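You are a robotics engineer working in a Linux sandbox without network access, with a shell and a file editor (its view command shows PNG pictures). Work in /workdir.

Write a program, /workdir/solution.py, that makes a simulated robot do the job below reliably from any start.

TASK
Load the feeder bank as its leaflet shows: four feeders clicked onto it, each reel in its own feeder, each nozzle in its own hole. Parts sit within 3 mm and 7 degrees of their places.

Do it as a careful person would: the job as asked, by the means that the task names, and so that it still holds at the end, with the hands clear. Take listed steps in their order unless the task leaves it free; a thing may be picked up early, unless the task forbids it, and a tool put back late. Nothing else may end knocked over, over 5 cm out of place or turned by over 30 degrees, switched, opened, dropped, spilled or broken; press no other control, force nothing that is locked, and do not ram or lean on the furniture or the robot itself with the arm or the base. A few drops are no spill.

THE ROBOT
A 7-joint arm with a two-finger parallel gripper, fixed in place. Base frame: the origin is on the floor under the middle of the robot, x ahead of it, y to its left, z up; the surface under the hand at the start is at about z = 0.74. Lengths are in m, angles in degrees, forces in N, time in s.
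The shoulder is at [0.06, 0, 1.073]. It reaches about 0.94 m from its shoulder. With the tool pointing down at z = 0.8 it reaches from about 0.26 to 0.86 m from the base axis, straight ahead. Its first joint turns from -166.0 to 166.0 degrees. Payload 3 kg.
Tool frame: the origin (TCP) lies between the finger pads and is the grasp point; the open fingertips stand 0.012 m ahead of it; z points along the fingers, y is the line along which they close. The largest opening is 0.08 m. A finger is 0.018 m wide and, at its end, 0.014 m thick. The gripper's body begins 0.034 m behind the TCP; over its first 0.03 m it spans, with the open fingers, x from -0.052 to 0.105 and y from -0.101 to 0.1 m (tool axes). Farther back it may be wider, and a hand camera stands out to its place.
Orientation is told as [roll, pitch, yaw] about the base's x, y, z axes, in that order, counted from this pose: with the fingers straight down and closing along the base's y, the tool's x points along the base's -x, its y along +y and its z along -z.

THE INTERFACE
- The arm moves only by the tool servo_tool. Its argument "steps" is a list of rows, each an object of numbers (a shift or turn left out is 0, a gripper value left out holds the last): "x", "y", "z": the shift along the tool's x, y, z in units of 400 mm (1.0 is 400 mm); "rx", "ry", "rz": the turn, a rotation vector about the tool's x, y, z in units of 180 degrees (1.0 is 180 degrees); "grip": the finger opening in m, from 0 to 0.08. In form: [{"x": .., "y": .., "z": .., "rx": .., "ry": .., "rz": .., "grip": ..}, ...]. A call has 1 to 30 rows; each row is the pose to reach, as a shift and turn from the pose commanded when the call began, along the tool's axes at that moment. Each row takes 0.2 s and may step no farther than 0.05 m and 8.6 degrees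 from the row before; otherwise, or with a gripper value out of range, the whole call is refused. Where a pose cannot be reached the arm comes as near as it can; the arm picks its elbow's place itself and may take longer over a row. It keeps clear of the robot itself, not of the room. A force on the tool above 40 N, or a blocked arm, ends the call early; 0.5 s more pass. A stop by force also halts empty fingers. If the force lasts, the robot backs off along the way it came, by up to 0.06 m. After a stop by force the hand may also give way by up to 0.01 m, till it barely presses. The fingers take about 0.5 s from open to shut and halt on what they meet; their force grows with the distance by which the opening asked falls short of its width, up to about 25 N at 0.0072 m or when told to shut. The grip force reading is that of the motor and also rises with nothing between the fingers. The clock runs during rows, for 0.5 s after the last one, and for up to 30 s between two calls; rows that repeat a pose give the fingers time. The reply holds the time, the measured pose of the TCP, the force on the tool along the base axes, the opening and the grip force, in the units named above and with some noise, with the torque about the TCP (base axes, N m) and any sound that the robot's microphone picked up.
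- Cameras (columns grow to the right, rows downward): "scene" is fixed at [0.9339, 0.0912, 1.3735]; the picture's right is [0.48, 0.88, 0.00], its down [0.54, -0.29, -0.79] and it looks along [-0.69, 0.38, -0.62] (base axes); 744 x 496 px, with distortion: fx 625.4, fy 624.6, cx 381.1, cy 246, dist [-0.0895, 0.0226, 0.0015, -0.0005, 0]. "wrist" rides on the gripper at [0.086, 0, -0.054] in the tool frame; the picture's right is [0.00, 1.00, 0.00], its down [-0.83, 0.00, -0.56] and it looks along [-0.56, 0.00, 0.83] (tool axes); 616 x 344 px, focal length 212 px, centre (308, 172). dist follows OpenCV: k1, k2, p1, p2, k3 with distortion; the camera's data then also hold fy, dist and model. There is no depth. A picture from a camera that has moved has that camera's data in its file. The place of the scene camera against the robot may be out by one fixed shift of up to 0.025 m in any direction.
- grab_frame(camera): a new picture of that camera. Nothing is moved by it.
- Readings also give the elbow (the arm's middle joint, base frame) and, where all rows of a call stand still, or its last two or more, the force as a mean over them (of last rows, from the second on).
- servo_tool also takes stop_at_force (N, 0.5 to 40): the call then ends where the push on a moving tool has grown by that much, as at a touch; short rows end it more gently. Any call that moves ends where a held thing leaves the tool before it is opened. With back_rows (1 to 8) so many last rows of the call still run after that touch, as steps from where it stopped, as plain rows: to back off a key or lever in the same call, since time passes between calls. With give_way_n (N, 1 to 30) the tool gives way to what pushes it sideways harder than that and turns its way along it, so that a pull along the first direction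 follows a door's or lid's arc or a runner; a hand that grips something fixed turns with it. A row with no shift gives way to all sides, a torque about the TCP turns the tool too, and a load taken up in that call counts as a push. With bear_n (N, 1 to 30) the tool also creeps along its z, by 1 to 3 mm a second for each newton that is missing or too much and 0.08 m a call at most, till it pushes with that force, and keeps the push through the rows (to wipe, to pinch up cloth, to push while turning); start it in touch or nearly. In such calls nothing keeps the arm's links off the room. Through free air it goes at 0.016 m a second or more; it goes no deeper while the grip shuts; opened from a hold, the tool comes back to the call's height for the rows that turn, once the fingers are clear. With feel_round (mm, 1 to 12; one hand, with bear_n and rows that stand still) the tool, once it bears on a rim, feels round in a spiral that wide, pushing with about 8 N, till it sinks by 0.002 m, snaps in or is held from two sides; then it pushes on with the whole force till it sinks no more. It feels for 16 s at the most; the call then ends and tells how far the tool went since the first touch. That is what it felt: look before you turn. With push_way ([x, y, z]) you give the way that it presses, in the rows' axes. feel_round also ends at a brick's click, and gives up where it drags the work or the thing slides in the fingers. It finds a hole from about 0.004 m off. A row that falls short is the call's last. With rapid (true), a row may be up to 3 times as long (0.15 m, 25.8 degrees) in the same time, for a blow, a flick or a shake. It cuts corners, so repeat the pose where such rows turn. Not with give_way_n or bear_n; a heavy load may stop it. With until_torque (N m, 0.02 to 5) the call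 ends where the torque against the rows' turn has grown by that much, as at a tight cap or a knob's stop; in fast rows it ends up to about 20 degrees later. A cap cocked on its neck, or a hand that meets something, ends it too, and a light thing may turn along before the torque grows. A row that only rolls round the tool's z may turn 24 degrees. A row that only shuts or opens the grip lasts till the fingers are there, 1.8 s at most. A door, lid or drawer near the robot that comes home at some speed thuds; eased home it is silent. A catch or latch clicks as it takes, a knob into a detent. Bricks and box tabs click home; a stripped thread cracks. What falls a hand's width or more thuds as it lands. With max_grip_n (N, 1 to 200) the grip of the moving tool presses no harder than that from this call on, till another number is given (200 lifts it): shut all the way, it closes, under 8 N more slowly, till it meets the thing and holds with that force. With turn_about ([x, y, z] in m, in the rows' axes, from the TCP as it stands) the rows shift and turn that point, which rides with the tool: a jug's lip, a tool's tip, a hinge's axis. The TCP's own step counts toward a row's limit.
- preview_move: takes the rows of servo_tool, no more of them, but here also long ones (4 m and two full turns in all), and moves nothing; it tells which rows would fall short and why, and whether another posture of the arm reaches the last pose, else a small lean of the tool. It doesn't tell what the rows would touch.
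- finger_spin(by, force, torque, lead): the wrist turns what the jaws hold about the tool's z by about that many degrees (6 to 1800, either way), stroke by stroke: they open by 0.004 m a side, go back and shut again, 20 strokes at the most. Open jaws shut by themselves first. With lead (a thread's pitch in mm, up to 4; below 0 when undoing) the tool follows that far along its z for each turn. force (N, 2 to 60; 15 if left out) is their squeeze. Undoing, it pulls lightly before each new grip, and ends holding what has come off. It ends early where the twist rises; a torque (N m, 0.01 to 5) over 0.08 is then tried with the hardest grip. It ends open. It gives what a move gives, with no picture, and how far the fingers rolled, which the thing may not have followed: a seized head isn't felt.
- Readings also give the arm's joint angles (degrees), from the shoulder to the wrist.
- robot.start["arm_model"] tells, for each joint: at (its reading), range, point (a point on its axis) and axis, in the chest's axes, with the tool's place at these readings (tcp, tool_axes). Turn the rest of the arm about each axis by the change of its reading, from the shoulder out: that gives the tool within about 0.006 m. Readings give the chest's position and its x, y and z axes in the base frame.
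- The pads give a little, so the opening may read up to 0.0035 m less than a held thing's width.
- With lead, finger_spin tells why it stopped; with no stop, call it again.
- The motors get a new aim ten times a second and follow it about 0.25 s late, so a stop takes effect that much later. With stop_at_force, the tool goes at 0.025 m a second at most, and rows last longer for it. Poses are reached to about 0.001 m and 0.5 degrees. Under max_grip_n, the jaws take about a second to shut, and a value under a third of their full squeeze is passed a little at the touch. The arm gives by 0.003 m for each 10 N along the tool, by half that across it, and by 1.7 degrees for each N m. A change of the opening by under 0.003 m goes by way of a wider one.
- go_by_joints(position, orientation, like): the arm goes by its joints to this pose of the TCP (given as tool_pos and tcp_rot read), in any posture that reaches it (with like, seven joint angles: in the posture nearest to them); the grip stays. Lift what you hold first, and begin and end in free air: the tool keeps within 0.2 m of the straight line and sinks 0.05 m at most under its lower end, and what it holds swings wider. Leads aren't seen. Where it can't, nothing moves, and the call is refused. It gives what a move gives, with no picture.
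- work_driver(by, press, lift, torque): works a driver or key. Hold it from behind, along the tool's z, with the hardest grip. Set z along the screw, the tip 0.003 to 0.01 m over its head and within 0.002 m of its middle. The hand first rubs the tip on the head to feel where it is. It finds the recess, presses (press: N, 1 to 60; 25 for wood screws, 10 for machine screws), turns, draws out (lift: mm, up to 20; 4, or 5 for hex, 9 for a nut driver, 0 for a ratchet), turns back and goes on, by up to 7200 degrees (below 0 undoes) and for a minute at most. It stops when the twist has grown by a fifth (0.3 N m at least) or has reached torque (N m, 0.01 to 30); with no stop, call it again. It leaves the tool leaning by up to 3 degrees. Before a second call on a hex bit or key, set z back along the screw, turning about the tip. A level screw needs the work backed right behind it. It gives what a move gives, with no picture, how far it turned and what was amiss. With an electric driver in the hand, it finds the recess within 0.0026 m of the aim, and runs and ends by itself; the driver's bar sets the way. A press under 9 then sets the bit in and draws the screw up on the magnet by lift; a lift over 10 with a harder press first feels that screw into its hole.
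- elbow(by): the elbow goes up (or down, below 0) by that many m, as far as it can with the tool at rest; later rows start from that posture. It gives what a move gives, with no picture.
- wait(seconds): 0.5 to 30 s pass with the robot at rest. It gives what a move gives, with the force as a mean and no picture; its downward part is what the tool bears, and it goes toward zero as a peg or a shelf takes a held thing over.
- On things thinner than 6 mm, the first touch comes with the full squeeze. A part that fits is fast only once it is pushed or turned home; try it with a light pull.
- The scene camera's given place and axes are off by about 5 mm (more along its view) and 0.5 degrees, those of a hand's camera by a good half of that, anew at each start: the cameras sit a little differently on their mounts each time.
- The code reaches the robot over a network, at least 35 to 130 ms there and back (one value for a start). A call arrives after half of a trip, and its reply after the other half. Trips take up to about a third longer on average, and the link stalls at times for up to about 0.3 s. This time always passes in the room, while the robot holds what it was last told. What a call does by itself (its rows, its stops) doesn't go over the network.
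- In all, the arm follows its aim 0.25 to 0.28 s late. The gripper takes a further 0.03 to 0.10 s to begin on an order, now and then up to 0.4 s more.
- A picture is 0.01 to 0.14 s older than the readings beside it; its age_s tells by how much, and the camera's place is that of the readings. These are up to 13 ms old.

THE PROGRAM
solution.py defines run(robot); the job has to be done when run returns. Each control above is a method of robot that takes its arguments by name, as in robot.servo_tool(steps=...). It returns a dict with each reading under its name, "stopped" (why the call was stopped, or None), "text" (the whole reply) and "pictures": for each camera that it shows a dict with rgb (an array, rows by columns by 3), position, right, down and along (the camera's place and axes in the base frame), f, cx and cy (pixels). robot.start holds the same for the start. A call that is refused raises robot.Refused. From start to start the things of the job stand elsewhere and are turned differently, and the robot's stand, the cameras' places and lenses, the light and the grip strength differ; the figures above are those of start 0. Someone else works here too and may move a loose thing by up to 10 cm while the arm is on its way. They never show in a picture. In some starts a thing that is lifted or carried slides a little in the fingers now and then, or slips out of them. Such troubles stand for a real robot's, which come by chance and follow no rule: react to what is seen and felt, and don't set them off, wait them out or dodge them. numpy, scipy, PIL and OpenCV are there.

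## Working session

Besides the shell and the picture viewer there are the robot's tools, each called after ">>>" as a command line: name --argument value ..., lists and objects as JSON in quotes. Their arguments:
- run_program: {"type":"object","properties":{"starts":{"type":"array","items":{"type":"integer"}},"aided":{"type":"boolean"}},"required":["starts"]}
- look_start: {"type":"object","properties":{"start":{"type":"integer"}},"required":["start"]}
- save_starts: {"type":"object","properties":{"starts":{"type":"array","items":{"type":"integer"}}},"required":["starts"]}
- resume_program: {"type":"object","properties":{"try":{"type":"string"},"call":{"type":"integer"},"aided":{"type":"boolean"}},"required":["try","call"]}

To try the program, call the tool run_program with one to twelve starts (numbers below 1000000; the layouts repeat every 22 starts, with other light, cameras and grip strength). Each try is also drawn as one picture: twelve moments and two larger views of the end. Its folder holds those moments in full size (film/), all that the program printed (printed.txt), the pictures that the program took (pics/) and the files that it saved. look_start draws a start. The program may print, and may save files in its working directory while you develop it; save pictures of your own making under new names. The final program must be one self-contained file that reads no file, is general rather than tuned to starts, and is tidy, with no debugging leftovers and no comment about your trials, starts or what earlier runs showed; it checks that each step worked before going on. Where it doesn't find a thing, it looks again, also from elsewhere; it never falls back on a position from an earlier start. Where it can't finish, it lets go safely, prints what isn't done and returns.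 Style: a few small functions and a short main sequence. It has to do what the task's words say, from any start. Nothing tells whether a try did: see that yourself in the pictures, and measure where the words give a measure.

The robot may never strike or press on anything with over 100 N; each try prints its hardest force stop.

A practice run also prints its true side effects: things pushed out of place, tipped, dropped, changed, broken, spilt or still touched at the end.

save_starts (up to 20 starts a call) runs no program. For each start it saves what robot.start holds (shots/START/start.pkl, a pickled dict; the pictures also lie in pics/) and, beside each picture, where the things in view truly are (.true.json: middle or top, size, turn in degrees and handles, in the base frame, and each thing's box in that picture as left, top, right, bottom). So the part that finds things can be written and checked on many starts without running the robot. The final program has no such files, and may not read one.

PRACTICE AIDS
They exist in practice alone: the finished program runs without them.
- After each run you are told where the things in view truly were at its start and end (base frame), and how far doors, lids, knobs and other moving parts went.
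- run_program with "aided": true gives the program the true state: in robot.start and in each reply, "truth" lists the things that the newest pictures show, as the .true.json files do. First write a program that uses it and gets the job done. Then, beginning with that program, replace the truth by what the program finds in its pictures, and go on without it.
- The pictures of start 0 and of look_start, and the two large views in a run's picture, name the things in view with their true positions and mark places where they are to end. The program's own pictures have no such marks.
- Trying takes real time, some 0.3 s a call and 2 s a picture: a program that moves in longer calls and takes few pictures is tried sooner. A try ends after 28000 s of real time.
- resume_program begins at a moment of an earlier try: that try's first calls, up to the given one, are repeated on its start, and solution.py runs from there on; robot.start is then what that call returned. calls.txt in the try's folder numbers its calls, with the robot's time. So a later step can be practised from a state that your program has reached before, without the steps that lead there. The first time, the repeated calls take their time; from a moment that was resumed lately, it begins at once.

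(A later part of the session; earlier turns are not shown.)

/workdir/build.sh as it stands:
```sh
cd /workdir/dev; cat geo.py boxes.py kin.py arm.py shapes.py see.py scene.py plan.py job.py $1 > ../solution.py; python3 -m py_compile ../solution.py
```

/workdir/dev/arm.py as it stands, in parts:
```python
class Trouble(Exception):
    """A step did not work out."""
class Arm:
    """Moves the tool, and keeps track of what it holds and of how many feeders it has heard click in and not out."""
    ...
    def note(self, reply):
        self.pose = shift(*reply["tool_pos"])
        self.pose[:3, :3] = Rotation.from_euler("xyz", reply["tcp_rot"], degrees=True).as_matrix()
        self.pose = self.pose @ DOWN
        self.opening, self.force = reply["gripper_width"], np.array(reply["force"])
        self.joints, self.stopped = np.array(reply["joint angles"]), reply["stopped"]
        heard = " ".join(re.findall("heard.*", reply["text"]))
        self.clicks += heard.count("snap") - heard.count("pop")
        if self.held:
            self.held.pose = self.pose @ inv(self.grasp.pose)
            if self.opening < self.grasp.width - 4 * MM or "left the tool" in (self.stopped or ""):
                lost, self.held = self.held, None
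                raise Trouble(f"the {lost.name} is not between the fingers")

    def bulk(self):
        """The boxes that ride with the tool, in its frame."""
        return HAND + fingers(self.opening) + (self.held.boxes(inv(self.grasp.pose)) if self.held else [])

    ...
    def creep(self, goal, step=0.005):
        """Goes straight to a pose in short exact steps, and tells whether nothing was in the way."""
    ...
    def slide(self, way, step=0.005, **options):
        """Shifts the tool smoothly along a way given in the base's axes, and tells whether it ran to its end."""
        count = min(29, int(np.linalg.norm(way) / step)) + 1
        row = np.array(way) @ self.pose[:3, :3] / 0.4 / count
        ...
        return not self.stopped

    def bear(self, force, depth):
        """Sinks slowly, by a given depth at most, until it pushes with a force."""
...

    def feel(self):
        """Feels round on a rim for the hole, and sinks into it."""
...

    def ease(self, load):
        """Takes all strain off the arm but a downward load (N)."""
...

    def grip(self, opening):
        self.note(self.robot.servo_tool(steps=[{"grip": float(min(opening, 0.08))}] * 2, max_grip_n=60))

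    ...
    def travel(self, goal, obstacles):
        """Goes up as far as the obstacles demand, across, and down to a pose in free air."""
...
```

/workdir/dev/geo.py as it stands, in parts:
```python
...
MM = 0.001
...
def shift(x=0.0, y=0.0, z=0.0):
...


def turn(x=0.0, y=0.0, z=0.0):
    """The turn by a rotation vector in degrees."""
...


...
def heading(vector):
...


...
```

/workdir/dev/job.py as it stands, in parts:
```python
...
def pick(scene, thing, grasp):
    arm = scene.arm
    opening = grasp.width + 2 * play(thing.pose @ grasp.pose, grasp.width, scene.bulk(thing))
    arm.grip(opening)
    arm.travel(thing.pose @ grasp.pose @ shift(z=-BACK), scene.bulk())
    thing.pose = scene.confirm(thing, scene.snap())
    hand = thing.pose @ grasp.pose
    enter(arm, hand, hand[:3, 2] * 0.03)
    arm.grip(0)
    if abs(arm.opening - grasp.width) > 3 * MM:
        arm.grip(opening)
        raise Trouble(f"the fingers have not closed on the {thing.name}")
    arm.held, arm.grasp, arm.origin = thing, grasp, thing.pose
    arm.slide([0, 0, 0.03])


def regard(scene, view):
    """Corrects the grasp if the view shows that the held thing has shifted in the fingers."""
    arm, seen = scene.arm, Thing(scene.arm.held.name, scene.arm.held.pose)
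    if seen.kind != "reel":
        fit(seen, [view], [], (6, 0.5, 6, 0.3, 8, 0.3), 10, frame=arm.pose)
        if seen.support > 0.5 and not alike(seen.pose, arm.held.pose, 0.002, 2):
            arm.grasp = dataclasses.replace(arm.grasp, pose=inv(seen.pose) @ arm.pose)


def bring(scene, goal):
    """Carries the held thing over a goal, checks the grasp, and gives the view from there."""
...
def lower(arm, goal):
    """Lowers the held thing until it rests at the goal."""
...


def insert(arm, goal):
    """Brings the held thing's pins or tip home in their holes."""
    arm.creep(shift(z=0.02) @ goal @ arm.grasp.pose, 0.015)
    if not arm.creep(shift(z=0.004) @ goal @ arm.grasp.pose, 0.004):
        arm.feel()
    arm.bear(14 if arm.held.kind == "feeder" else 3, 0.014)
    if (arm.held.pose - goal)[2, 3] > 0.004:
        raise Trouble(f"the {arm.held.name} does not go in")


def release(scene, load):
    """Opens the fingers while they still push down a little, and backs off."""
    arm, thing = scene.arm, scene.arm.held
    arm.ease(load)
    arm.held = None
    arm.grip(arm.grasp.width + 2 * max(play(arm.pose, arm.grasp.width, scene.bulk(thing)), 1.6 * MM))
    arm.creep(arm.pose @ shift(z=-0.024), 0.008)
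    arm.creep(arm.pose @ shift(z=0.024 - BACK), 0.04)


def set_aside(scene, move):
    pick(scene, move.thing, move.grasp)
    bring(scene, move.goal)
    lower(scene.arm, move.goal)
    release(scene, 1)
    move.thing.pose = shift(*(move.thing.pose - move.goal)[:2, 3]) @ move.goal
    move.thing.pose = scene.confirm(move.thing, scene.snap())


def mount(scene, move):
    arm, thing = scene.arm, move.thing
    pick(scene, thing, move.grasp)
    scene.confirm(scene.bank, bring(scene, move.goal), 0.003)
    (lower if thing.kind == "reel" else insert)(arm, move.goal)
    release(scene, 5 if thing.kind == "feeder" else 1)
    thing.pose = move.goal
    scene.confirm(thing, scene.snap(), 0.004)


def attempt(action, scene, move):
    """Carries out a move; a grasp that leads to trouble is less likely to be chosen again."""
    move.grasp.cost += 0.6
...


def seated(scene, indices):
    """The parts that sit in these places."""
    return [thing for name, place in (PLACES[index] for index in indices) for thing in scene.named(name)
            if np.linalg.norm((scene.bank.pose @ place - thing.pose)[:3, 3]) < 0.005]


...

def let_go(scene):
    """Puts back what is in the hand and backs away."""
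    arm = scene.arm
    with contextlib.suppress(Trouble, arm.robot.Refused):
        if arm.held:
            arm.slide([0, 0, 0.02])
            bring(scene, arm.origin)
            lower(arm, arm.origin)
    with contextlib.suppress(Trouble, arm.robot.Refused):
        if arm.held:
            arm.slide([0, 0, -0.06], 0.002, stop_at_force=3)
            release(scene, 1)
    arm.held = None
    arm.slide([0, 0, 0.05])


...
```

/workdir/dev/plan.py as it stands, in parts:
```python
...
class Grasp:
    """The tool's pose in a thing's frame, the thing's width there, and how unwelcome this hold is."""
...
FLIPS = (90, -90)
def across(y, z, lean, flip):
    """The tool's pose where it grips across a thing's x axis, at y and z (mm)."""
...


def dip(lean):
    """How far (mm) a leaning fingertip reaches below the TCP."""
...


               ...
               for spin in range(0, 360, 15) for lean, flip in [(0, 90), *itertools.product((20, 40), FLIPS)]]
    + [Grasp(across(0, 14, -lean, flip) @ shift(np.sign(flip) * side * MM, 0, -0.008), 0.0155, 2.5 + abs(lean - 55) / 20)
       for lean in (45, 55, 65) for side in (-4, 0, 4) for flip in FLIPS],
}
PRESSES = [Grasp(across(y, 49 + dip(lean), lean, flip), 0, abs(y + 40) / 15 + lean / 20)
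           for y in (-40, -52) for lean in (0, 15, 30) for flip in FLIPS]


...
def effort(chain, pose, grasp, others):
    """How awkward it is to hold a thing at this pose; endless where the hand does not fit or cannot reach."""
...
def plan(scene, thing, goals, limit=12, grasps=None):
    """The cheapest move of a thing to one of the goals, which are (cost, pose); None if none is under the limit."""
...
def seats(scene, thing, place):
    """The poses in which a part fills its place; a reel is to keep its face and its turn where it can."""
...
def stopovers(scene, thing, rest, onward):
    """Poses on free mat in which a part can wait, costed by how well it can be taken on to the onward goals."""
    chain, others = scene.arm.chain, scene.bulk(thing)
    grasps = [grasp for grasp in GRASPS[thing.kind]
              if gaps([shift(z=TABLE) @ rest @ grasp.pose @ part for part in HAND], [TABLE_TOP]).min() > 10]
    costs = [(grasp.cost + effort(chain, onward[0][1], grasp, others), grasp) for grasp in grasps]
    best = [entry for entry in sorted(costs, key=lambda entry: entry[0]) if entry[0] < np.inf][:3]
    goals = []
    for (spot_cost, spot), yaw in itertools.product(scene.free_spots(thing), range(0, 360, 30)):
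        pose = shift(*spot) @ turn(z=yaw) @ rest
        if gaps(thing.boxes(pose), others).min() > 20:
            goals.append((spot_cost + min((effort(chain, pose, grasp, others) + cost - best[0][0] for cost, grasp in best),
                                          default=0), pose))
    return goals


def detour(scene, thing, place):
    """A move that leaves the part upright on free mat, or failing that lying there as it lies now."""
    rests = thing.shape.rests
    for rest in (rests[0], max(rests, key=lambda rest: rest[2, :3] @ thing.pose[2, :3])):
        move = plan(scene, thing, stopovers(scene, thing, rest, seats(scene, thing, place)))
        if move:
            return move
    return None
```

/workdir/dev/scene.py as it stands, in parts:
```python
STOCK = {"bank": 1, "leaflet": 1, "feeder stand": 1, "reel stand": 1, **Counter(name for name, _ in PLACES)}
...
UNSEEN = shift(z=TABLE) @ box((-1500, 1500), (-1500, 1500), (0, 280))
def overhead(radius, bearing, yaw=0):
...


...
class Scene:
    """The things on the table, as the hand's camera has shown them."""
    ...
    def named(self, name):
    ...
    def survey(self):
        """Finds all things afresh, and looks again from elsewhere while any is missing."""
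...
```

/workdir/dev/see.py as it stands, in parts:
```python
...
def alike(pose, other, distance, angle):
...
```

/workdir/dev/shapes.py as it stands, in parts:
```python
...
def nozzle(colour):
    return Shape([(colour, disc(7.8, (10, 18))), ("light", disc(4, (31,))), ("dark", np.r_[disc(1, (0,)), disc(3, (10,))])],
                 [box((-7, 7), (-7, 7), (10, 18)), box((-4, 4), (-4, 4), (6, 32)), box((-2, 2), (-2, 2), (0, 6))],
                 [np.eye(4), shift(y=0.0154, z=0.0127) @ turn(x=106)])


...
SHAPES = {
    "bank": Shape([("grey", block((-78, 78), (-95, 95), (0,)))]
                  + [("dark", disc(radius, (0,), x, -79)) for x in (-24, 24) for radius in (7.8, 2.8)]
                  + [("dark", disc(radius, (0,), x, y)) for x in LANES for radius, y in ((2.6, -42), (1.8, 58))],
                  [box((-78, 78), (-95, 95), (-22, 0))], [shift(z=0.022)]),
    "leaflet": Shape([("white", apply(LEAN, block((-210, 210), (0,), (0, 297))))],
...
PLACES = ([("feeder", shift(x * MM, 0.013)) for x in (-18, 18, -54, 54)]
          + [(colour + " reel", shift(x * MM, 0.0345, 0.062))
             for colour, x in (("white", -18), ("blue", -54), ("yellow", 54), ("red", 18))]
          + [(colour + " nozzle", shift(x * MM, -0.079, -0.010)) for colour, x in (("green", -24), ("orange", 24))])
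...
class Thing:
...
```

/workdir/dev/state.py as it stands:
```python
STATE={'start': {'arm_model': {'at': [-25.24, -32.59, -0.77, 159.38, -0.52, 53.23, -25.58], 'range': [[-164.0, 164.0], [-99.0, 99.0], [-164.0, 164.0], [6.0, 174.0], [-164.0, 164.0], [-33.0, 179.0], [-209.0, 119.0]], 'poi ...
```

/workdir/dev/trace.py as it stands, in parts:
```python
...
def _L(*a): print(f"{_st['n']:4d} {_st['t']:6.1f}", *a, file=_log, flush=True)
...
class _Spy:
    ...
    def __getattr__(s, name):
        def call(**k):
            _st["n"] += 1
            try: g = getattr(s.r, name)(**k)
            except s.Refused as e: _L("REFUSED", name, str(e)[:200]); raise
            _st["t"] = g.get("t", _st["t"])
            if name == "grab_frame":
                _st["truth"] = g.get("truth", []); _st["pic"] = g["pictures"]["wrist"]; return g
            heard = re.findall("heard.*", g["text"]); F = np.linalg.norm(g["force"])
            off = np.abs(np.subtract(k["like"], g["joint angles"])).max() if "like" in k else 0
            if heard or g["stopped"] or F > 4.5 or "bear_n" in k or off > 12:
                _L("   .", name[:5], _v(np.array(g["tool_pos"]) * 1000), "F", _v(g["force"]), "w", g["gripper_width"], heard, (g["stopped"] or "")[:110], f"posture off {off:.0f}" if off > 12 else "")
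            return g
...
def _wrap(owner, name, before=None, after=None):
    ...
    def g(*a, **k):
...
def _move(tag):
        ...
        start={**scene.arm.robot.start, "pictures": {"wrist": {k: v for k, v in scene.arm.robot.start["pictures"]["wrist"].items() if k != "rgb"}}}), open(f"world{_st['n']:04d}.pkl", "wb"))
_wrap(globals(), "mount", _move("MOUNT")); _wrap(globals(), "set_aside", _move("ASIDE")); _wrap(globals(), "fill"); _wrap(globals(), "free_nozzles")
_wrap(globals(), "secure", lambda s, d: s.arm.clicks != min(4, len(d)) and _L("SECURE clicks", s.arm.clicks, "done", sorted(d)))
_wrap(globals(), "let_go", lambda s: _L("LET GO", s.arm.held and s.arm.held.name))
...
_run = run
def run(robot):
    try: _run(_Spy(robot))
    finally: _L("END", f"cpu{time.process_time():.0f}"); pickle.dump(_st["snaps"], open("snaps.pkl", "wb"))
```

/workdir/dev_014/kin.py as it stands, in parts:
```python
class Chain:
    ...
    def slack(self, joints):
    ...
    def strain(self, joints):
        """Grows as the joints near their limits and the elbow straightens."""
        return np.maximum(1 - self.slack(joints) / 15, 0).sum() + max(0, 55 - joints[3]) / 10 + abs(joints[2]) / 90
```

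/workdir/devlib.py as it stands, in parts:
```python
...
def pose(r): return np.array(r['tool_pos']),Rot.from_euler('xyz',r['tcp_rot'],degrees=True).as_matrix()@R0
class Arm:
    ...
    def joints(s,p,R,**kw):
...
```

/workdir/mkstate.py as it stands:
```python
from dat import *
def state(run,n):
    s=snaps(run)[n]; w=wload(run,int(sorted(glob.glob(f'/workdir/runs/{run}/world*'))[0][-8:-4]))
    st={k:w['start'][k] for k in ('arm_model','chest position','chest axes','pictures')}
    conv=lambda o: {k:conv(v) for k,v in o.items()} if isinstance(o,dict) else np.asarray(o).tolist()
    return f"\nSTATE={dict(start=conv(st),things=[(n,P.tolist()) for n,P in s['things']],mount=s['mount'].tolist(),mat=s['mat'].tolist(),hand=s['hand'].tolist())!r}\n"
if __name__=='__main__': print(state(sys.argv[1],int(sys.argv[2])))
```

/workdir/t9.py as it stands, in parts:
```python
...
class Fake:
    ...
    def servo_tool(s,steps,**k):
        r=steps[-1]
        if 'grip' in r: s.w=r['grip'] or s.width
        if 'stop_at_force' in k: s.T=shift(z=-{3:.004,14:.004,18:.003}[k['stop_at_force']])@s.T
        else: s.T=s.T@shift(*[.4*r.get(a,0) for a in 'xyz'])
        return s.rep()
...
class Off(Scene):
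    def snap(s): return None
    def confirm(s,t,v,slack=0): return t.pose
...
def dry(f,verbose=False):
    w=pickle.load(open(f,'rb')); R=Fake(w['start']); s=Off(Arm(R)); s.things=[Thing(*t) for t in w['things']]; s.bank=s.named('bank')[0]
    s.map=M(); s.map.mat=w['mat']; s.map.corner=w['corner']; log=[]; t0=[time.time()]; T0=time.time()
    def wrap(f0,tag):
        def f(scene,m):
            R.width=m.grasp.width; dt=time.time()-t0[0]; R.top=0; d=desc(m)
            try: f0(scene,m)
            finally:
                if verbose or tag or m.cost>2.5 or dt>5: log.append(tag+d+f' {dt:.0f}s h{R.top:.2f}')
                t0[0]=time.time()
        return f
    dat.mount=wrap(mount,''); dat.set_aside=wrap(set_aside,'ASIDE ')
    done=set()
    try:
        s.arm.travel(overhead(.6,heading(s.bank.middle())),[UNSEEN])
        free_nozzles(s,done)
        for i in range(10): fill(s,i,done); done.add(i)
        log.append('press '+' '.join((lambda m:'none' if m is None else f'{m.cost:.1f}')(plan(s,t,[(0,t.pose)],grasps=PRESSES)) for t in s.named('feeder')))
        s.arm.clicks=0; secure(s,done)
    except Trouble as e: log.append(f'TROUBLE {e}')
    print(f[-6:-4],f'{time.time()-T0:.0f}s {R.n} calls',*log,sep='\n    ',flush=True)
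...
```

```bash
cd /workdir; cp -r dev dev_019; python3 - <<'E'
def sub(f,*pairs):
    s=open('dev/'+f).read()
    for a,b in pairs:
        assert s.count(a)==1,(f,a,s.count(a))
        s=s.replace(a,b)
    open('dev/'+f,'w').write(s)
sub('kin.py',('''        return np.maximum(1 - self.slack(joints) / 15, 0).sum() + max(0, 55 - joints[3]) / 10 + abs(joints[2]) / 90''',
'''        tight = np.maximum(1 - self.slack(joints) / 15, 0).sum()
        return tight + 2 * tight ** 2 + max(0, 55 - joints[3]) / 10 + abs(joints[2]) / 90'''))
sub('arm.py',('self.opening < self.grasp.width - 4 * MM','self.opening < 0.85 * self.grasp.width'),
('''    def grip(self, opening):
        self.note(self.robot.servo_tool(steps=[{"grip": float(min(opening, 0.08))}] * 2, max_grip_n=60))''',
'''    def grip(self, opening, force=60):
        self.note(self.robot.servo_tool(steps=[{"grip": float(min(opening, 0.08))}] * 2, max_grip_n=force))'''))
sub('shapes.py',('shift(y=0.0154, z=0.0127) @ turn(x=106)','shift(z=0.008) @ turn(x=98) @ shift(z=-0.014)'))
sub('plan.py',('''
    + [Grasp(across(0, 14, -lean, flip) @ shift(np.sign(flip) * side * MM, 0, -0.008), 0.0155, 2.5 + abs(lean - 55) / 20)
       for lean in (45, 55, 65) for side in (-4, 0, 4) for flip in FLIPS],''',','),
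('''PRESSES = [Grasp(across(y, 49 + dip(lean), lean, flip), 0, abs(y + 40) / 15 + lean / 20)
           for y in (-40, -52) for lean in (0, 15, 30) for flip in FLIPS]
''','''PRESSES = [Grasp(across(y, top + 5 + dip(lean), lean, flip), 0, top / 40 + abs(lean) / 20)
           for y, top in ((-5, 42), (21.5, 112)) for lean in (0, -15, 15, -30, 30) for flip in FLIPS]
FALLEN, PROPPED = (Grasp(across(0, 14, -tilt, 90) @ shift(-0.002, 0, -0.008), 0.0155, 0) for tilt in (98, 35))
'''),
('''def detour(''','''def ledges(scene):
    """Poses beside the reel stand in which a lying nozzle's stem overhangs the stand's edge."""
    return [(0, stand.pose @ turn(z=yaw) @ shift(x, half + 0.0105, -0.016) @ SHAPES["green nozzle"].rests[1])
            for stand in scene.named("reel stand") for yaw, half in ((0, 0.093), (90, 0.068), (180, 0.093), (270, 0.068))
            for x in (0, -0.05, 0.05)]


def detour('''))
s=open('dev/job.py').read()
a=s.index('def insert('); b=s.index('def release(')
s=s[:a]+'''def insert(arm, goal):
    """Brings the held thing's pins or tip home in their holes, and feels for the holes where it misses them."""
    hand, force = goal @ arm.grasp.pose, 8 if arm.held.kind == "feeder" else 3
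    for offset in (0, 4, -4):
        aim = shift(*np.cross(hand[:3, 1], [0, 0, offset * MM])) @ hand
        arm.creep(shift(z=0.02) @ aim, 0.015)
        if arm.creep(shift(z=0.004) @ aim, 0.004):
            arm.bear(force, 0.014)
        if (arm.pose - hand)[2, 3] > 0.0035:
            arm.feel()
            arm.bear(force, 0.014)
        if (arm.pose - hand)[2, 3] < 0.0035:
            return
        arm.slide([0, 0, 0.012])
    raise Trouble(f"the {arm.held.name} does not go in")


'''+s[b:]
a=s.index('def seated('); b=s.index('def let_go(')
s=s[:a]+'''def seated(scene):
    """The parts that sit in their places, by the number of the place."""
    return {index: thing for index, (name, place) in enumerate(PLACES) for thing in scene.named(name)
            if np.linalg.norm((scene.bank.pose @ place - thing.pose)[:3, 3]) < 0.005}


def advance(scene, parts, place):
    """Mounts one of the parts, or else stands one up or moves it to free ground; tells whether any could be moved."""
    direct = [move for thing in parts if (move := plan(scene, thing, seats(scene, thing, place)))]
    if direct:
        attempt(mount, scene, min(direct, key=lambda move: move.cost))
        return True
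    for thing in parts:
        fallen = thing.kind == "nozzle" and thing.pose[2, 2] < 0.5
        move = plan(scene, thing, ledges(scene), grasps=[FALLEN]) if fallen else detour(scene, thing, place)
        if move:
            attempt(prop_up if fallen else set_aside, scene, move)
            return True
    return False


def fill(scene, index):
    """Fills one place, with a fallen part rather than a standing one."""
    name, place = PLACES[index]
    for _ in range(4):
        loose = [thing for thing in scene.named(name) if thing not in seated(scene).values()]
        if not (advance(scene, [thing for thing in loose if thing.pose[2, 2] < 0.9], place)
                or advance(scene, [thing for thing in loose if thing.pose[2, 2] >= 0.9], place)):
            break
        if index in seated(scene):
            return
    raise Trouble(f"no {name} can be taken to its place")


def secure(scene):
    """Once all feeders are on the bank, presses on one after the other until all have been heard to click in."""
    arm, feeders = scene.arm, [thing for thing in seated(scene).values() if thing.kind == "feeder"]
    for force, feeder in itertools.product((6, 12), feeders):
        if arm.clicks < len(feeders) == STOCK["feeder"] and (move := plan(scene, feeder, [(0, feeder.pose)], grasps=PRESSES)):
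            hand = feeder.pose @ move.grasp.pose
            arm.grip(0)
            arm.travel(hand @ shift(z=-0.03), scene.bulk())
            arm.creep(hand, 0.01)
            arm.bear(force, 0.015)
            arm.creep(hand @ shift(z=-0.04), 0.02)
    if arm.clicks < len(feeders) == STOCK["feeder"]:
        print("A feeder was pressed home but not heard to click.")
        arm.clicks = len(feeders)


def free_nozzles(scene):
    """Moves aside any nozzle that the loaded bank would make hard to get at."""
    later = copy.copy(scene)
    later.things = [thing for thing in scene.things if thing.kind not in ("feeder", "reel")]
    later.things += [Thing(name, scene.bank.pose @ place) for name, place in PLACES if "nozzle" not in name]
    for name, place in PLACES:
        for thing in scene.named(name) if "nozzle" in name else []:
            now = thing not in seated(scene).values() and plan(scene, thing, [(0, thing.pose)])
            if now and not plan(later, thing, [(0, thing.pose)], now.cost + 3) and (move := detour(scene, thing, place)):
                attempt(set_aside, scene, move)


'''+s[b:]
a=s.index('    arm.held = None\n    arm.slide([0, 0, 0.05])')
s=s[:a]+'''    arm.held = None
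    with contextlib.suppress(Trouble, arm.robot.Refused):
        arm.slide([0, 0, 0.05])
        arm.travel(overhead(0.55, heading(arm.pose[:3, 3])), scene.bulk() or [UNSEEN])


def run(robot):
    scene, troubles = Scene(Arm(robot)), Counter()
    while troubles.total() < 12 and max(troubles.values(), default=0) < 3:
        try:
            scene.survey()
            secure(scene)
            if len(seated(scene)) == len(PLACES):
                break
            free_nozzles(scene)
            for index in range(len(PLACES)):
                if index not in seated(scene):
                    fill(scene, index)
                    secure(scene)
            troubles["a part does not stay in place"] += 1
        except (Trouble, robot.Refused) as trouble:
            print(f"Looking again: {trouble}.")
            troubles[str(trouble), len(seated(scene))] += 1
            let_go(scene)
    undone = [name for index, (name, _) in enumerate(PLACES) if index not in seated(scene)]
    print("Not in place: " + ", ".join(undone) + "." if undone else "The bank is loaded.")
'''
open('dev/job.py','w').write(s)
sub('job.py',('if abs(arm.opening - grasp.width) > 3 * MM:','if not 0.85 * grasp.width < arm.opening < grasp.width + 3 * MM:'),
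('if seen.support > 0.5 and not alike(seen.pose, arm.held.pose, 0.002, 2):','if seen.support > 0.55 and not alike(seen.pose, arm.held.pose, 0.0025, 2):'),
('''    arm.ease(load)
    arm.held = None
''','''    arm.ease(load)
    arm.grip(0, 5)
    arm.held = None
'''),
('''def set_aside(scene, move):
    pick(scene, move.thing, move.grasp)
    bring(scene, move.goal)
    lower(scene.arm, move.goal)
    release(scene, 1)
    move.thing.pose = shift(*(move.thing.pose - move.goal)[:2, 3]) @ move.goal
    move.thing.pose = scene.confirm(move.thing, scene.snap())
''','''def put_down(scene, goal):
    thing = scene.arm.held
    bring(scene, goal)
    lower(scene.arm, goal)
    release(scene, 1)
    thing.pose = shift(*(thing.pose - goal)[:2, 3]) @ goal
    thing.pose = scene.confirm(thing, scene.snap())


def set_aside(scene, move):
    pick(scene, move.thing, move.grasp)
    put_down(scene, move.goal)


def prop_up(scene, move):
    """Lets an edge turn a fallen nozzle in the lightly shut fingers, far enough for the hand to stand it up."""
    arm, thing = scene.arm, move.thing
    pick(scene, thing, move.grasp)
    bring(scene, move.goal)
    arm.creep(shift(z=0.02) @ move.goal @ arm.grasp.pose, 0.015)
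    arm.grip(0, 4)
    arm.creep(move.goal @ arm.grasp.pose, 0.004)
    arm.grip(0)
    arm.grasp = PROPPED
    arm.creep(shift(z=0.04) @ arm.pose @ shift(-0.01), 0.02)
    move = plan(scene, thing, stopovers(scene, thing, np.eye(4), []), grasps=[PROPPED])
    if not move:
        raise Trouble(f"there is no room to stand the {thing.name} up")
    put_down(scene, move.goal)
'''))
sub('plan.py',('''effort(chain, onward[0][1], grasp, others), grasp) for grasp in grasps]''','''effort(chain, goal, grasp, others), grasp) for grasp in grasps for _, goal in onward[:1]]'''))
s=open('dev/trace.py').read()
s=s.replace('''lambda s, d: s.arm.clicks != min(4, len(d)) and _L("SECURE clicks", s.arm.clicks, "done", sorted(d))''','''lambda s: s.arm.clicks != 4 and len(seated(s)) >= 4 and _L("SECURE clicks", s.arm.clicks, "done", len(seated(s)))''')
s=s.replace('''_wrap(globals(), "fill");''','''_wrap(globals(), "prop_up", _move("PROP")); _wrap(globals(), "fill");''')
s=s.replace('''def run(robot):
    try: _run(_Spy(robot))''','''def _resumed(scene, arm):
    scene.things = [Thing(n, np.array(P)) for n, P in STATE["things"]]; scene.bank = scene.named("bank")[0]
    scene.mount, scene.mat, scene.calibrated = np.array(STATE["mount"]), np.array(STATE["mat"]), True
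    arm.clicks = sum(t.kind == "feeder" for t in seated(scene).values())
def run(robot):
    spy = _Spy(robot)
    if "STATE" in globals():
        spy.start = {**STATE["start"], **robot.start, "pictures": STATE["start"]["pictures"]}; _wrap(Scene, "__init__", None, lambda r, s, a: _resumed(s, a))
    try: (experiment if "experiment" in globals() else _run)(spy)''')
s=s.replace('''(g["stopped"] or "")[:110]''','''re.sub("stopped in row (.*): the force on the tool changed by as much.*", r"touch\\1", g["stopped"] or "")[:80]''')
open('dev/trace.py','w').write(s)
s=open('t9.py').read()
s=s.replace("free_nozzles(s,done)","free_nozzles(s)").replace("fill(s,i,done); done.add(i)","i in seated(s) or fill(s,i)").replace("s.arm.clicks=0; secure(s,done)","s.arm.clicks=3").replace("{3:.004,14:.004,18:.003}[k['stop_at_force']]",".004")
s=s.replace("dat.set_aside=wrap(set_aside,'ASIDE ')","dat.set_aside=wrap(set_aside,'ASIDE '); dat.prop_up=wrap(prop_up,'PROP ')")
s=s.replace("from dat import *\n","from dat import *\nwarnings.simplefilter('ignore')\n",1)
open('t9.py','w').write(s)
E
cat > bres.sh <<'E'
# resume build: sh bres.sh RUN SNAP [experiment file]
cd /workdir; python3 mkstate.py $1 $2 > dev/state.py && sh build.sh "state.py trace.py $3"
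E
OMP_NUM_THREADS=1 python3 - <<'E'
from t9 import *
dry('runs/019_start44/world0507.pkl',True)
E
```

```text
07
    5s 96 calls
    PROP oran c0.3 w16 g[0,8,11] lean8/0 1s h0.94
    oran c1.0 w8 g[0,0,34] lean0/0 3s h0.93
    press 3.8 3.8 3.8 3.8
```

```bash
cd /workdir && ls && wc -l dev/*.py && cat build.sh bres.sh bexp.sh lg.sh
```

```text
__pycache__
bexp.sh
body.py
bres.sh
build.sh
cal4.npy
col.py
col2.py
dat.py
dev
dev_014
dev_019
devlib.py
dims.py
lay.py
lg.sh
meas.py
meas2.py
meas3.py
mkstate.py
mont.py
pics
pv.py
rect.py
runs
shots
show.py
slides.py
solution.py
start0
t1.py
t10.py
t11.py
t12.py
t13.py
t14.py
t15.py
t16.py
t17.py
t18.py
t19.py
t2.py
t20.py
t21.py
t22.py
t3.py
t4.py
t5.py
t6.py
t7.py
t8.py
t9.py
top.py
v
vv.py
  110 dev/arm.py
   33 dev/boxes.py
   60 dev/collect.py
   32 dev/exp1.py
   24 dev/exp2.py
   14 dev/exp3.py
   55 dev/exp4.py
   25 dev/exp5.py
   35 dev/exp6.py
   18 dev/exp7.py
   22 dev/exp8.py
   23 dev/explib.py
   51 dev/geo.py
  230 dev/job.py
   60 dev/kin.py
  137 dev/plan.py
  154 dev/scene.py
  195 dev/see.py
   87 dev/shapes.py
    3 dev/state.py
   76 dev/trace.py
 1444 total
cd /workdir/dev; cat geo.py boxes.py kin.py arm.py shapes.py see.py scene.py plan.py job.py $1 > ../solution.py; python3 -m py_compile ../solution.py
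# resume build: sh bres.sh RUN SNAP [experiment file]
cd /workdir; python3 mkstate.py $1 $2 > dev/state.py && sh build.sh "state.py trace.py $3"
cd /workdir; python3 mkstate.py $1 $2 > dev/state.py; cd dev; cat geo.py boxes.py kin.py arm.py shapes.py see.py scene.py plan.py job.py state.py explib.py $3 > ../solution.py; python3 -m py_compile ../solution.py
# compact log: sh lg.sh RUN [pattern to drop]
sed -e 's/stopped in row \([0-9]*\): the force on the tool changed by as much as was asked.*/touch\1/' -e 's/ cpu[0-9]*$//' -e 's/  */ /g' runs/$1/log.txt | grep -v "${2:-XXXX}" | cut -c1-170
```

```bash
cd /workdir && cat dev/geo.py dev/boxes.py dev/kin.py dev/arm.py
```

```text
import contextlib
import copy
import dataclasses
import itertools
import re
import warnings
from collections import Counter, namedtuple

import cv2
import numpy as np
from scipy.spatial.transform import Rotation

MM = 0.001
TABLE = 0.74


def shift(x=0.0, y=0.0, z=0.0):
    pose = np.eye(4)
    pose[:3, 3] = x, y, z
    return pose


def turn(x=0.0, y=0.0, z=0.0):
    """The turn by a rotation vector in degrees."""
    pose = np.eye(4)
    pose[:3, :3] = cv2.Rodrigues(np.radians([float(x), float(y), float(z)]))[0]
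    return pose


def inv(pose):
    return np.linalg.inv(pose)


def apply(pose, points):
    return np.asarray(points) @ pose[:3, :3].T + pose[:3, 3]


def rotvec(pose):
    return np.degrees(cv2.Rodrigues(pose[:3, :3])[0][:, 0])


def heading(vector):
    return np.degrees(np.arctan2(vector[1], vector[0]))


def level(pose, rest):
    """The pose set flat on the table, resting in a given way."""
    return shift(*pose[:2, 3], TABLE) @ turn(z=heading(pose[:3, 0])) @ rest


DOWN = turn(y=180)


def box(x, y, z):
    """A box between the given limits (mm), as a pose whose axes are as long as its half sides."""
    limits = np.array([x, y, z], float) * MM
    return shift(*limits.mean(1)) @ np.diag([*np.ptp(limits, axis=1) / 2, 1])


def gaps(these, those, exact=30):
    """How far (mm) each of these boxes stays from the nearest of those; only a lower bound beyond `exact`."""
    a, b = np.array(these)[:, None, :3], np.array(those)[None, :, :3]
    apart = (np.abs(a[..., 3] - b[..., 3]) - np.abs(a[..., :3]).sum(-1) - np.abs(b[..., :3]).sum(-1)).max(-1)
    i, j = np.nonzero(apart < exact * MM)
    a, b = a[i, 0].swapaxes(1, 2), b[0, j].swapaxes(1, 2)
    sides = np.concatenate([a[:, :3], b[:, :3]], 1)
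    axes = np.concatenate([sides, np.cross(a[:, :3, None], b[:, None, :3]).reshape(-1, 9, 3)], 1)
    axes /= np.linalg.norm(axes, axis=2, keepdims=True) + 1e-15
    spans = np.abs(axes @ sides.swapaxes(1, 2)).sum(2)
    apart[i, j] = np.where(spans > 1e-4, np.abs(axes @ (b - a)[:, 3, :, None])[..., 0] - spans, -1).max(1)
    return apart.min(1) / MM


TABLE_TOP = shift(z=TABLE) @ box((-1500, 1500), (-1500, 1500), (-500, 0))
HAND = [box((-24, 24), (-101, 101), (-65, -34)), box((-32, 32), (-105, 105), (-150, -65)),
        box((-52, -24), (-19, 19), (-80, -34)), box((66, 106), (-17, 17), (-80, -35)),
        box((24, 80), (-8, 8), (-105, -58)), box((-55, 55), (-60, 60), (-200, -100)),
        box((-70, 70), (-70, 70), (-290, -170))]


def fingers(opening):
    half = opening / MM / 2
    return [box((-9, 9), (side * half, side * (half + thick)), length)
            for side in (-1, 1) for thick, length in ((14, (-8, 13)), (19, (-18, -8)), (27, (-34, -18)))]


class Chain:
    """The arm's kinematics, from the model that the robot gives."""

    def __init__(self, start):
        model = start["arm_model"]
        chest = shift(*start["chest position"])
        chest[:3, :3] = np.transpose(start["chest axes"])
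        self.zero = np.array(model["at"])
        self.low, self.high = np.transpose(model["range"]) + [[3], [-3]]
        self.points = np.c_[apply(chest, model["point"]), np.ones(7)]
        self.axes = np.array(model["axis"]) @ chest[:3, :3].T
        self.axes /= np.linalg.norm(self.axes, axis=1, keepdims=True)
        self.twists = np.zeros((7, 4, 4))
        self.twists[:, :3, :3] = np.cross(np.eye(3), self.axes[:, None])
        self.twists[:, :3, 3] = np.cross(self.points[:, :3], self.axes)
        self.tool = chest @ shift(*model["tcp"])
        self.tool[:3, :3] = Rotation.from_matrix(chest[:3, :3] @ np.transpose(model["tool_axes"])).as_matrix()

    def forward(self, joints):
        """The tool's pose, and a point on each joint's axis and that axis."""
        angles = np.radians(joints - self.zero)[:, None, None]
        steps = np.eye(4) + np.sin(angles) * self.twists + (1 - np.cos(angles)) * self.twists @ self.twists
        links = np.array(list(itertools.accumulate(steps, np.matmul)))[:, :3]
        return (np.r_[links[-1], [[0, 0, 0, 1]]] @ self.tool, (links @ self.points[..., None])[..., 0],
                (links[..., :3] @ self.axes[..., None])[..., 0])

    def solve(self, goal, near=None):
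        """Joint angles for a tool pose, elbow up or close to `near`; None if out of reach."""
        bearing = heading(goal[:3, 3] - self.points[0, :3])
        roll = bearing - heading(goal[:3, 1]) + 90
        middle = (self.low[6] + self.high[6]) / 2
        joints = np.array([bearing, 20, 0, 115, 0, 50, (roll - middle + 180) % 360 - 180 + middle] if near is None else near)
        for _ in range(40):
            joints = np.clip(joints, self.low, self.high)
            pose, points, axes = self.forward(joints)
            error = np.r_[(goal - pose)[:3, 3] / MM, 3 * rotvec(goal @ inv(pose))]
            if np.abs(error).max() < 0.05:
                return joints
            ease = np.array([.3, 1, .2, 1, .4, 1, 1]) * np.clip(self.slack(joints) / 15, 0.1, 1)
            slope = np.r_[np.radians(np.cross(axes, pose[:3, 3] - points)).T / MM, 3 * axes.T] * ease
            step = ease * (slope.T @ np.linalg.solve(slope @ slope.T + 0.01 * np.eye(6), error))
            joints = joints + step / max(1, np.abs(step).max() / 25)
        return None

    def slack(self, joints):
        return np.minimum(joints - self.low, self.high - joints)

    def forearm(self, joints):
        elbow, wrist = self.forward(joints)[1][[3, 5]]
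        frame = shift(*elbow)
        frame[:3, :3] = np.linalg.svd([wrist - elbow])[2].T
        length = (wrist - elbow) @ frame[:3, 0] / MM
        return frame @ box((0, length + 60 * np.sign(length)), (-70, 70), (-70, 70))

    def strain(self, joints):
        """Grows as the joints near their limits and the elbow straightens."""
        tight = np.maximum(1 - self.slack(joints) / 15, 0).sum()
        return tight + 2 * tight ** 2 + max(0, 55 - joints[3]) / 10 + abs(joints[2]) / 90


class Trouble(Exception):
    """A step did not work out."""


class Arm:
    """Moves the tool, and keeps track of what it holds and of how many feeders it has heard click in and not out."""

    GIVE = np.array([0.15, 0.15, 0.3]) * MM

    def __init__(self, robot):
        self.robot, self.chain, self.clicks = robot, Chain(robot.start), 0
        self.held = self.grasp = self.origin = None
        self.note(robot.start)

    def note(self, reply):
        self.pose = shift(*reply["tool_pos"])
        self.pose[:3, :3] = Rotation.from_euler("xyz", reply["tcp_rot"], degrees=True).as_matrix()
        self.pose = self.pose @ DOWN
        self.opening, self.force = reply["gripper_width"], np.array(reply["force"])
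        self.joints, self.stopped = np.array(reply["joint angles"]), reply["stopped"]
        heard = " ".join(re.findall("heard.*", reply["text"]))
        self.clicks += heard.count("snap") - heard.count("pop")
        if self.held:
            self.held.pose = self.pose @ inv(self.grasp.pose)
            if self.opening < 0.85 * self.grasp.width or "left the tool" in (self.stopped or ""):
                lost, self.held = self.held, None
                raise Trouble(f"the {lost.name} is not between the fingers")

    def bulk(self):
        """The boxes that ride with the tool, in its frame."""
        return HAND + fingers(self.opening) + (self.held.boxes(inv(self.grasp.pose)) if self.held else [])

    def jump(self, goal, joints=None):
        """Goes to a pose by the joints, which lands more exactly than a straight line does."""
        joints = self.chain.solve(goal, self.joints) if joints is None else joints
        if joints is None:
            raise Trouble("a pose is out of reach")
        with warnings.catch_warnings(action="ignore"):
            angles = Rotation.from_matrix((goal @ DOWN)[:3, :3]).as_euler("xyz", degrees=True)
        self.note(self.robot.go_by_joints(position=goal[:3, 3].tolist(), orientation=angles.tolist(),
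                                          like=joints.tolist()))
        if self.stopped:
            raise Trouble("the arm was stopped on its way")

    def creep(self, goal, step=0.005):
        """Goes straight to a pose in short exact steps, and tells whether nothing was in the way."""
        way = (goal - self.pose)[:3, 3]
        for left in np.linspace(1, 0, int(np.linalg.norm(way) / step + 0.9) + 1)[1:]:
            self.jump(shift(*-way * left) @ goal)
            if np.linalg.norm(self.force) > 6:
                return False
        return True

    def slide(self, way, step=0.005, **options):
        """Shifts the tool smoothly along a way given in the base's axes, and tells whether it ran to its end."""
        count = min(29, int(np.linalg.norm(way) / step)) + 1
        row = np.array(way) @ self.pose[:3, :3] / 0.4 / count
        self.note(self.robot.servo_tool(steps=[dict(zip("xyz", (row * k).tolist())) for k in range(1, count + 1)],
                                        **options))
        return not self.stopped

    def bear(self, force, depth):
        """Sinks slowly, by a given depth at most, until it pushes with a force."""
        self.slide([0, 0, -depth], 0.001, stop_at_force=force)

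    def feel(self):
        """Feels round on a rim for the hole, and sinks into it."""
        self.note(self.robot.servo_tool(steps=[{}] * 10, bear_n=10, feel_round=4, push_way=(-self.pose[2, :3]).tolist()))

    def ease(self, load):
        """Takes all strain off the arm but a downward load (N)."""
        axes = self.pose[:3, :3]
        self.slide(axes @ (self.GIVE * ((self.force - [0, 0, load]) @ axes)))

    def grip(self, opening, force=60):
        self.note(self.robot.servo_tool(steps=[{"grip": float(min(opening, 0.08))}] * 2, max_grip_n=force))

    def raised(self, pose, height, near):
        """The pose lifted to a height, drawn in as far as the reach demands, and its joint angles."""
        for inward in np.arange(0, 0.15, 0.02):
            lifted = shift(*-inward * pose[:2, 3], max(height - pose[2, 3], 0)) @ pose
            joints = self.chain.solve(lifted, near)
            if joints is not None:
                return lifted, joints
        raise Trouble("the hand cannot be raised")

    def clears(self, start, end, obstacles):
        """Whether the swing between two postures keeps well clear of the obstacles."""
        riding = self.bulk()
        for joints in np.linspace(start, end, int(np.abs(end - start).max() / 2) + 2):
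            pose = self.chain.forward(joints)[0]
            if gaps([pose @ part for part in riding] + [self.chain.forearm(joints)], obstacles).min() < 25:
                return False
        return True

    def travel(self, goal, obstacles):
        """Goes up as far as the obstacles demand, across, and down to a pose in free air."""
        posture = self.chain.solve(goal)
        for height in np.arange(0.84, 1.25, 0.03):
            (top, start), (over, end) = self.raised(self.pose, height, self.joints), self.raised(goal, height, posture)
            if self.clears(start, end, obstacles + [TABLE_TOP]):
                self.creep(top, 0.06)
                for joints in np.linspace(start, end, int(np.abs(end - start).max() / 45) + 2)[1:]:
                    self.jump(self.chain.forward(joints)[0], joints)
                if self.creep(goal, 0.04):
                    return
                break
        raise Trouble("the way is blocked")
```

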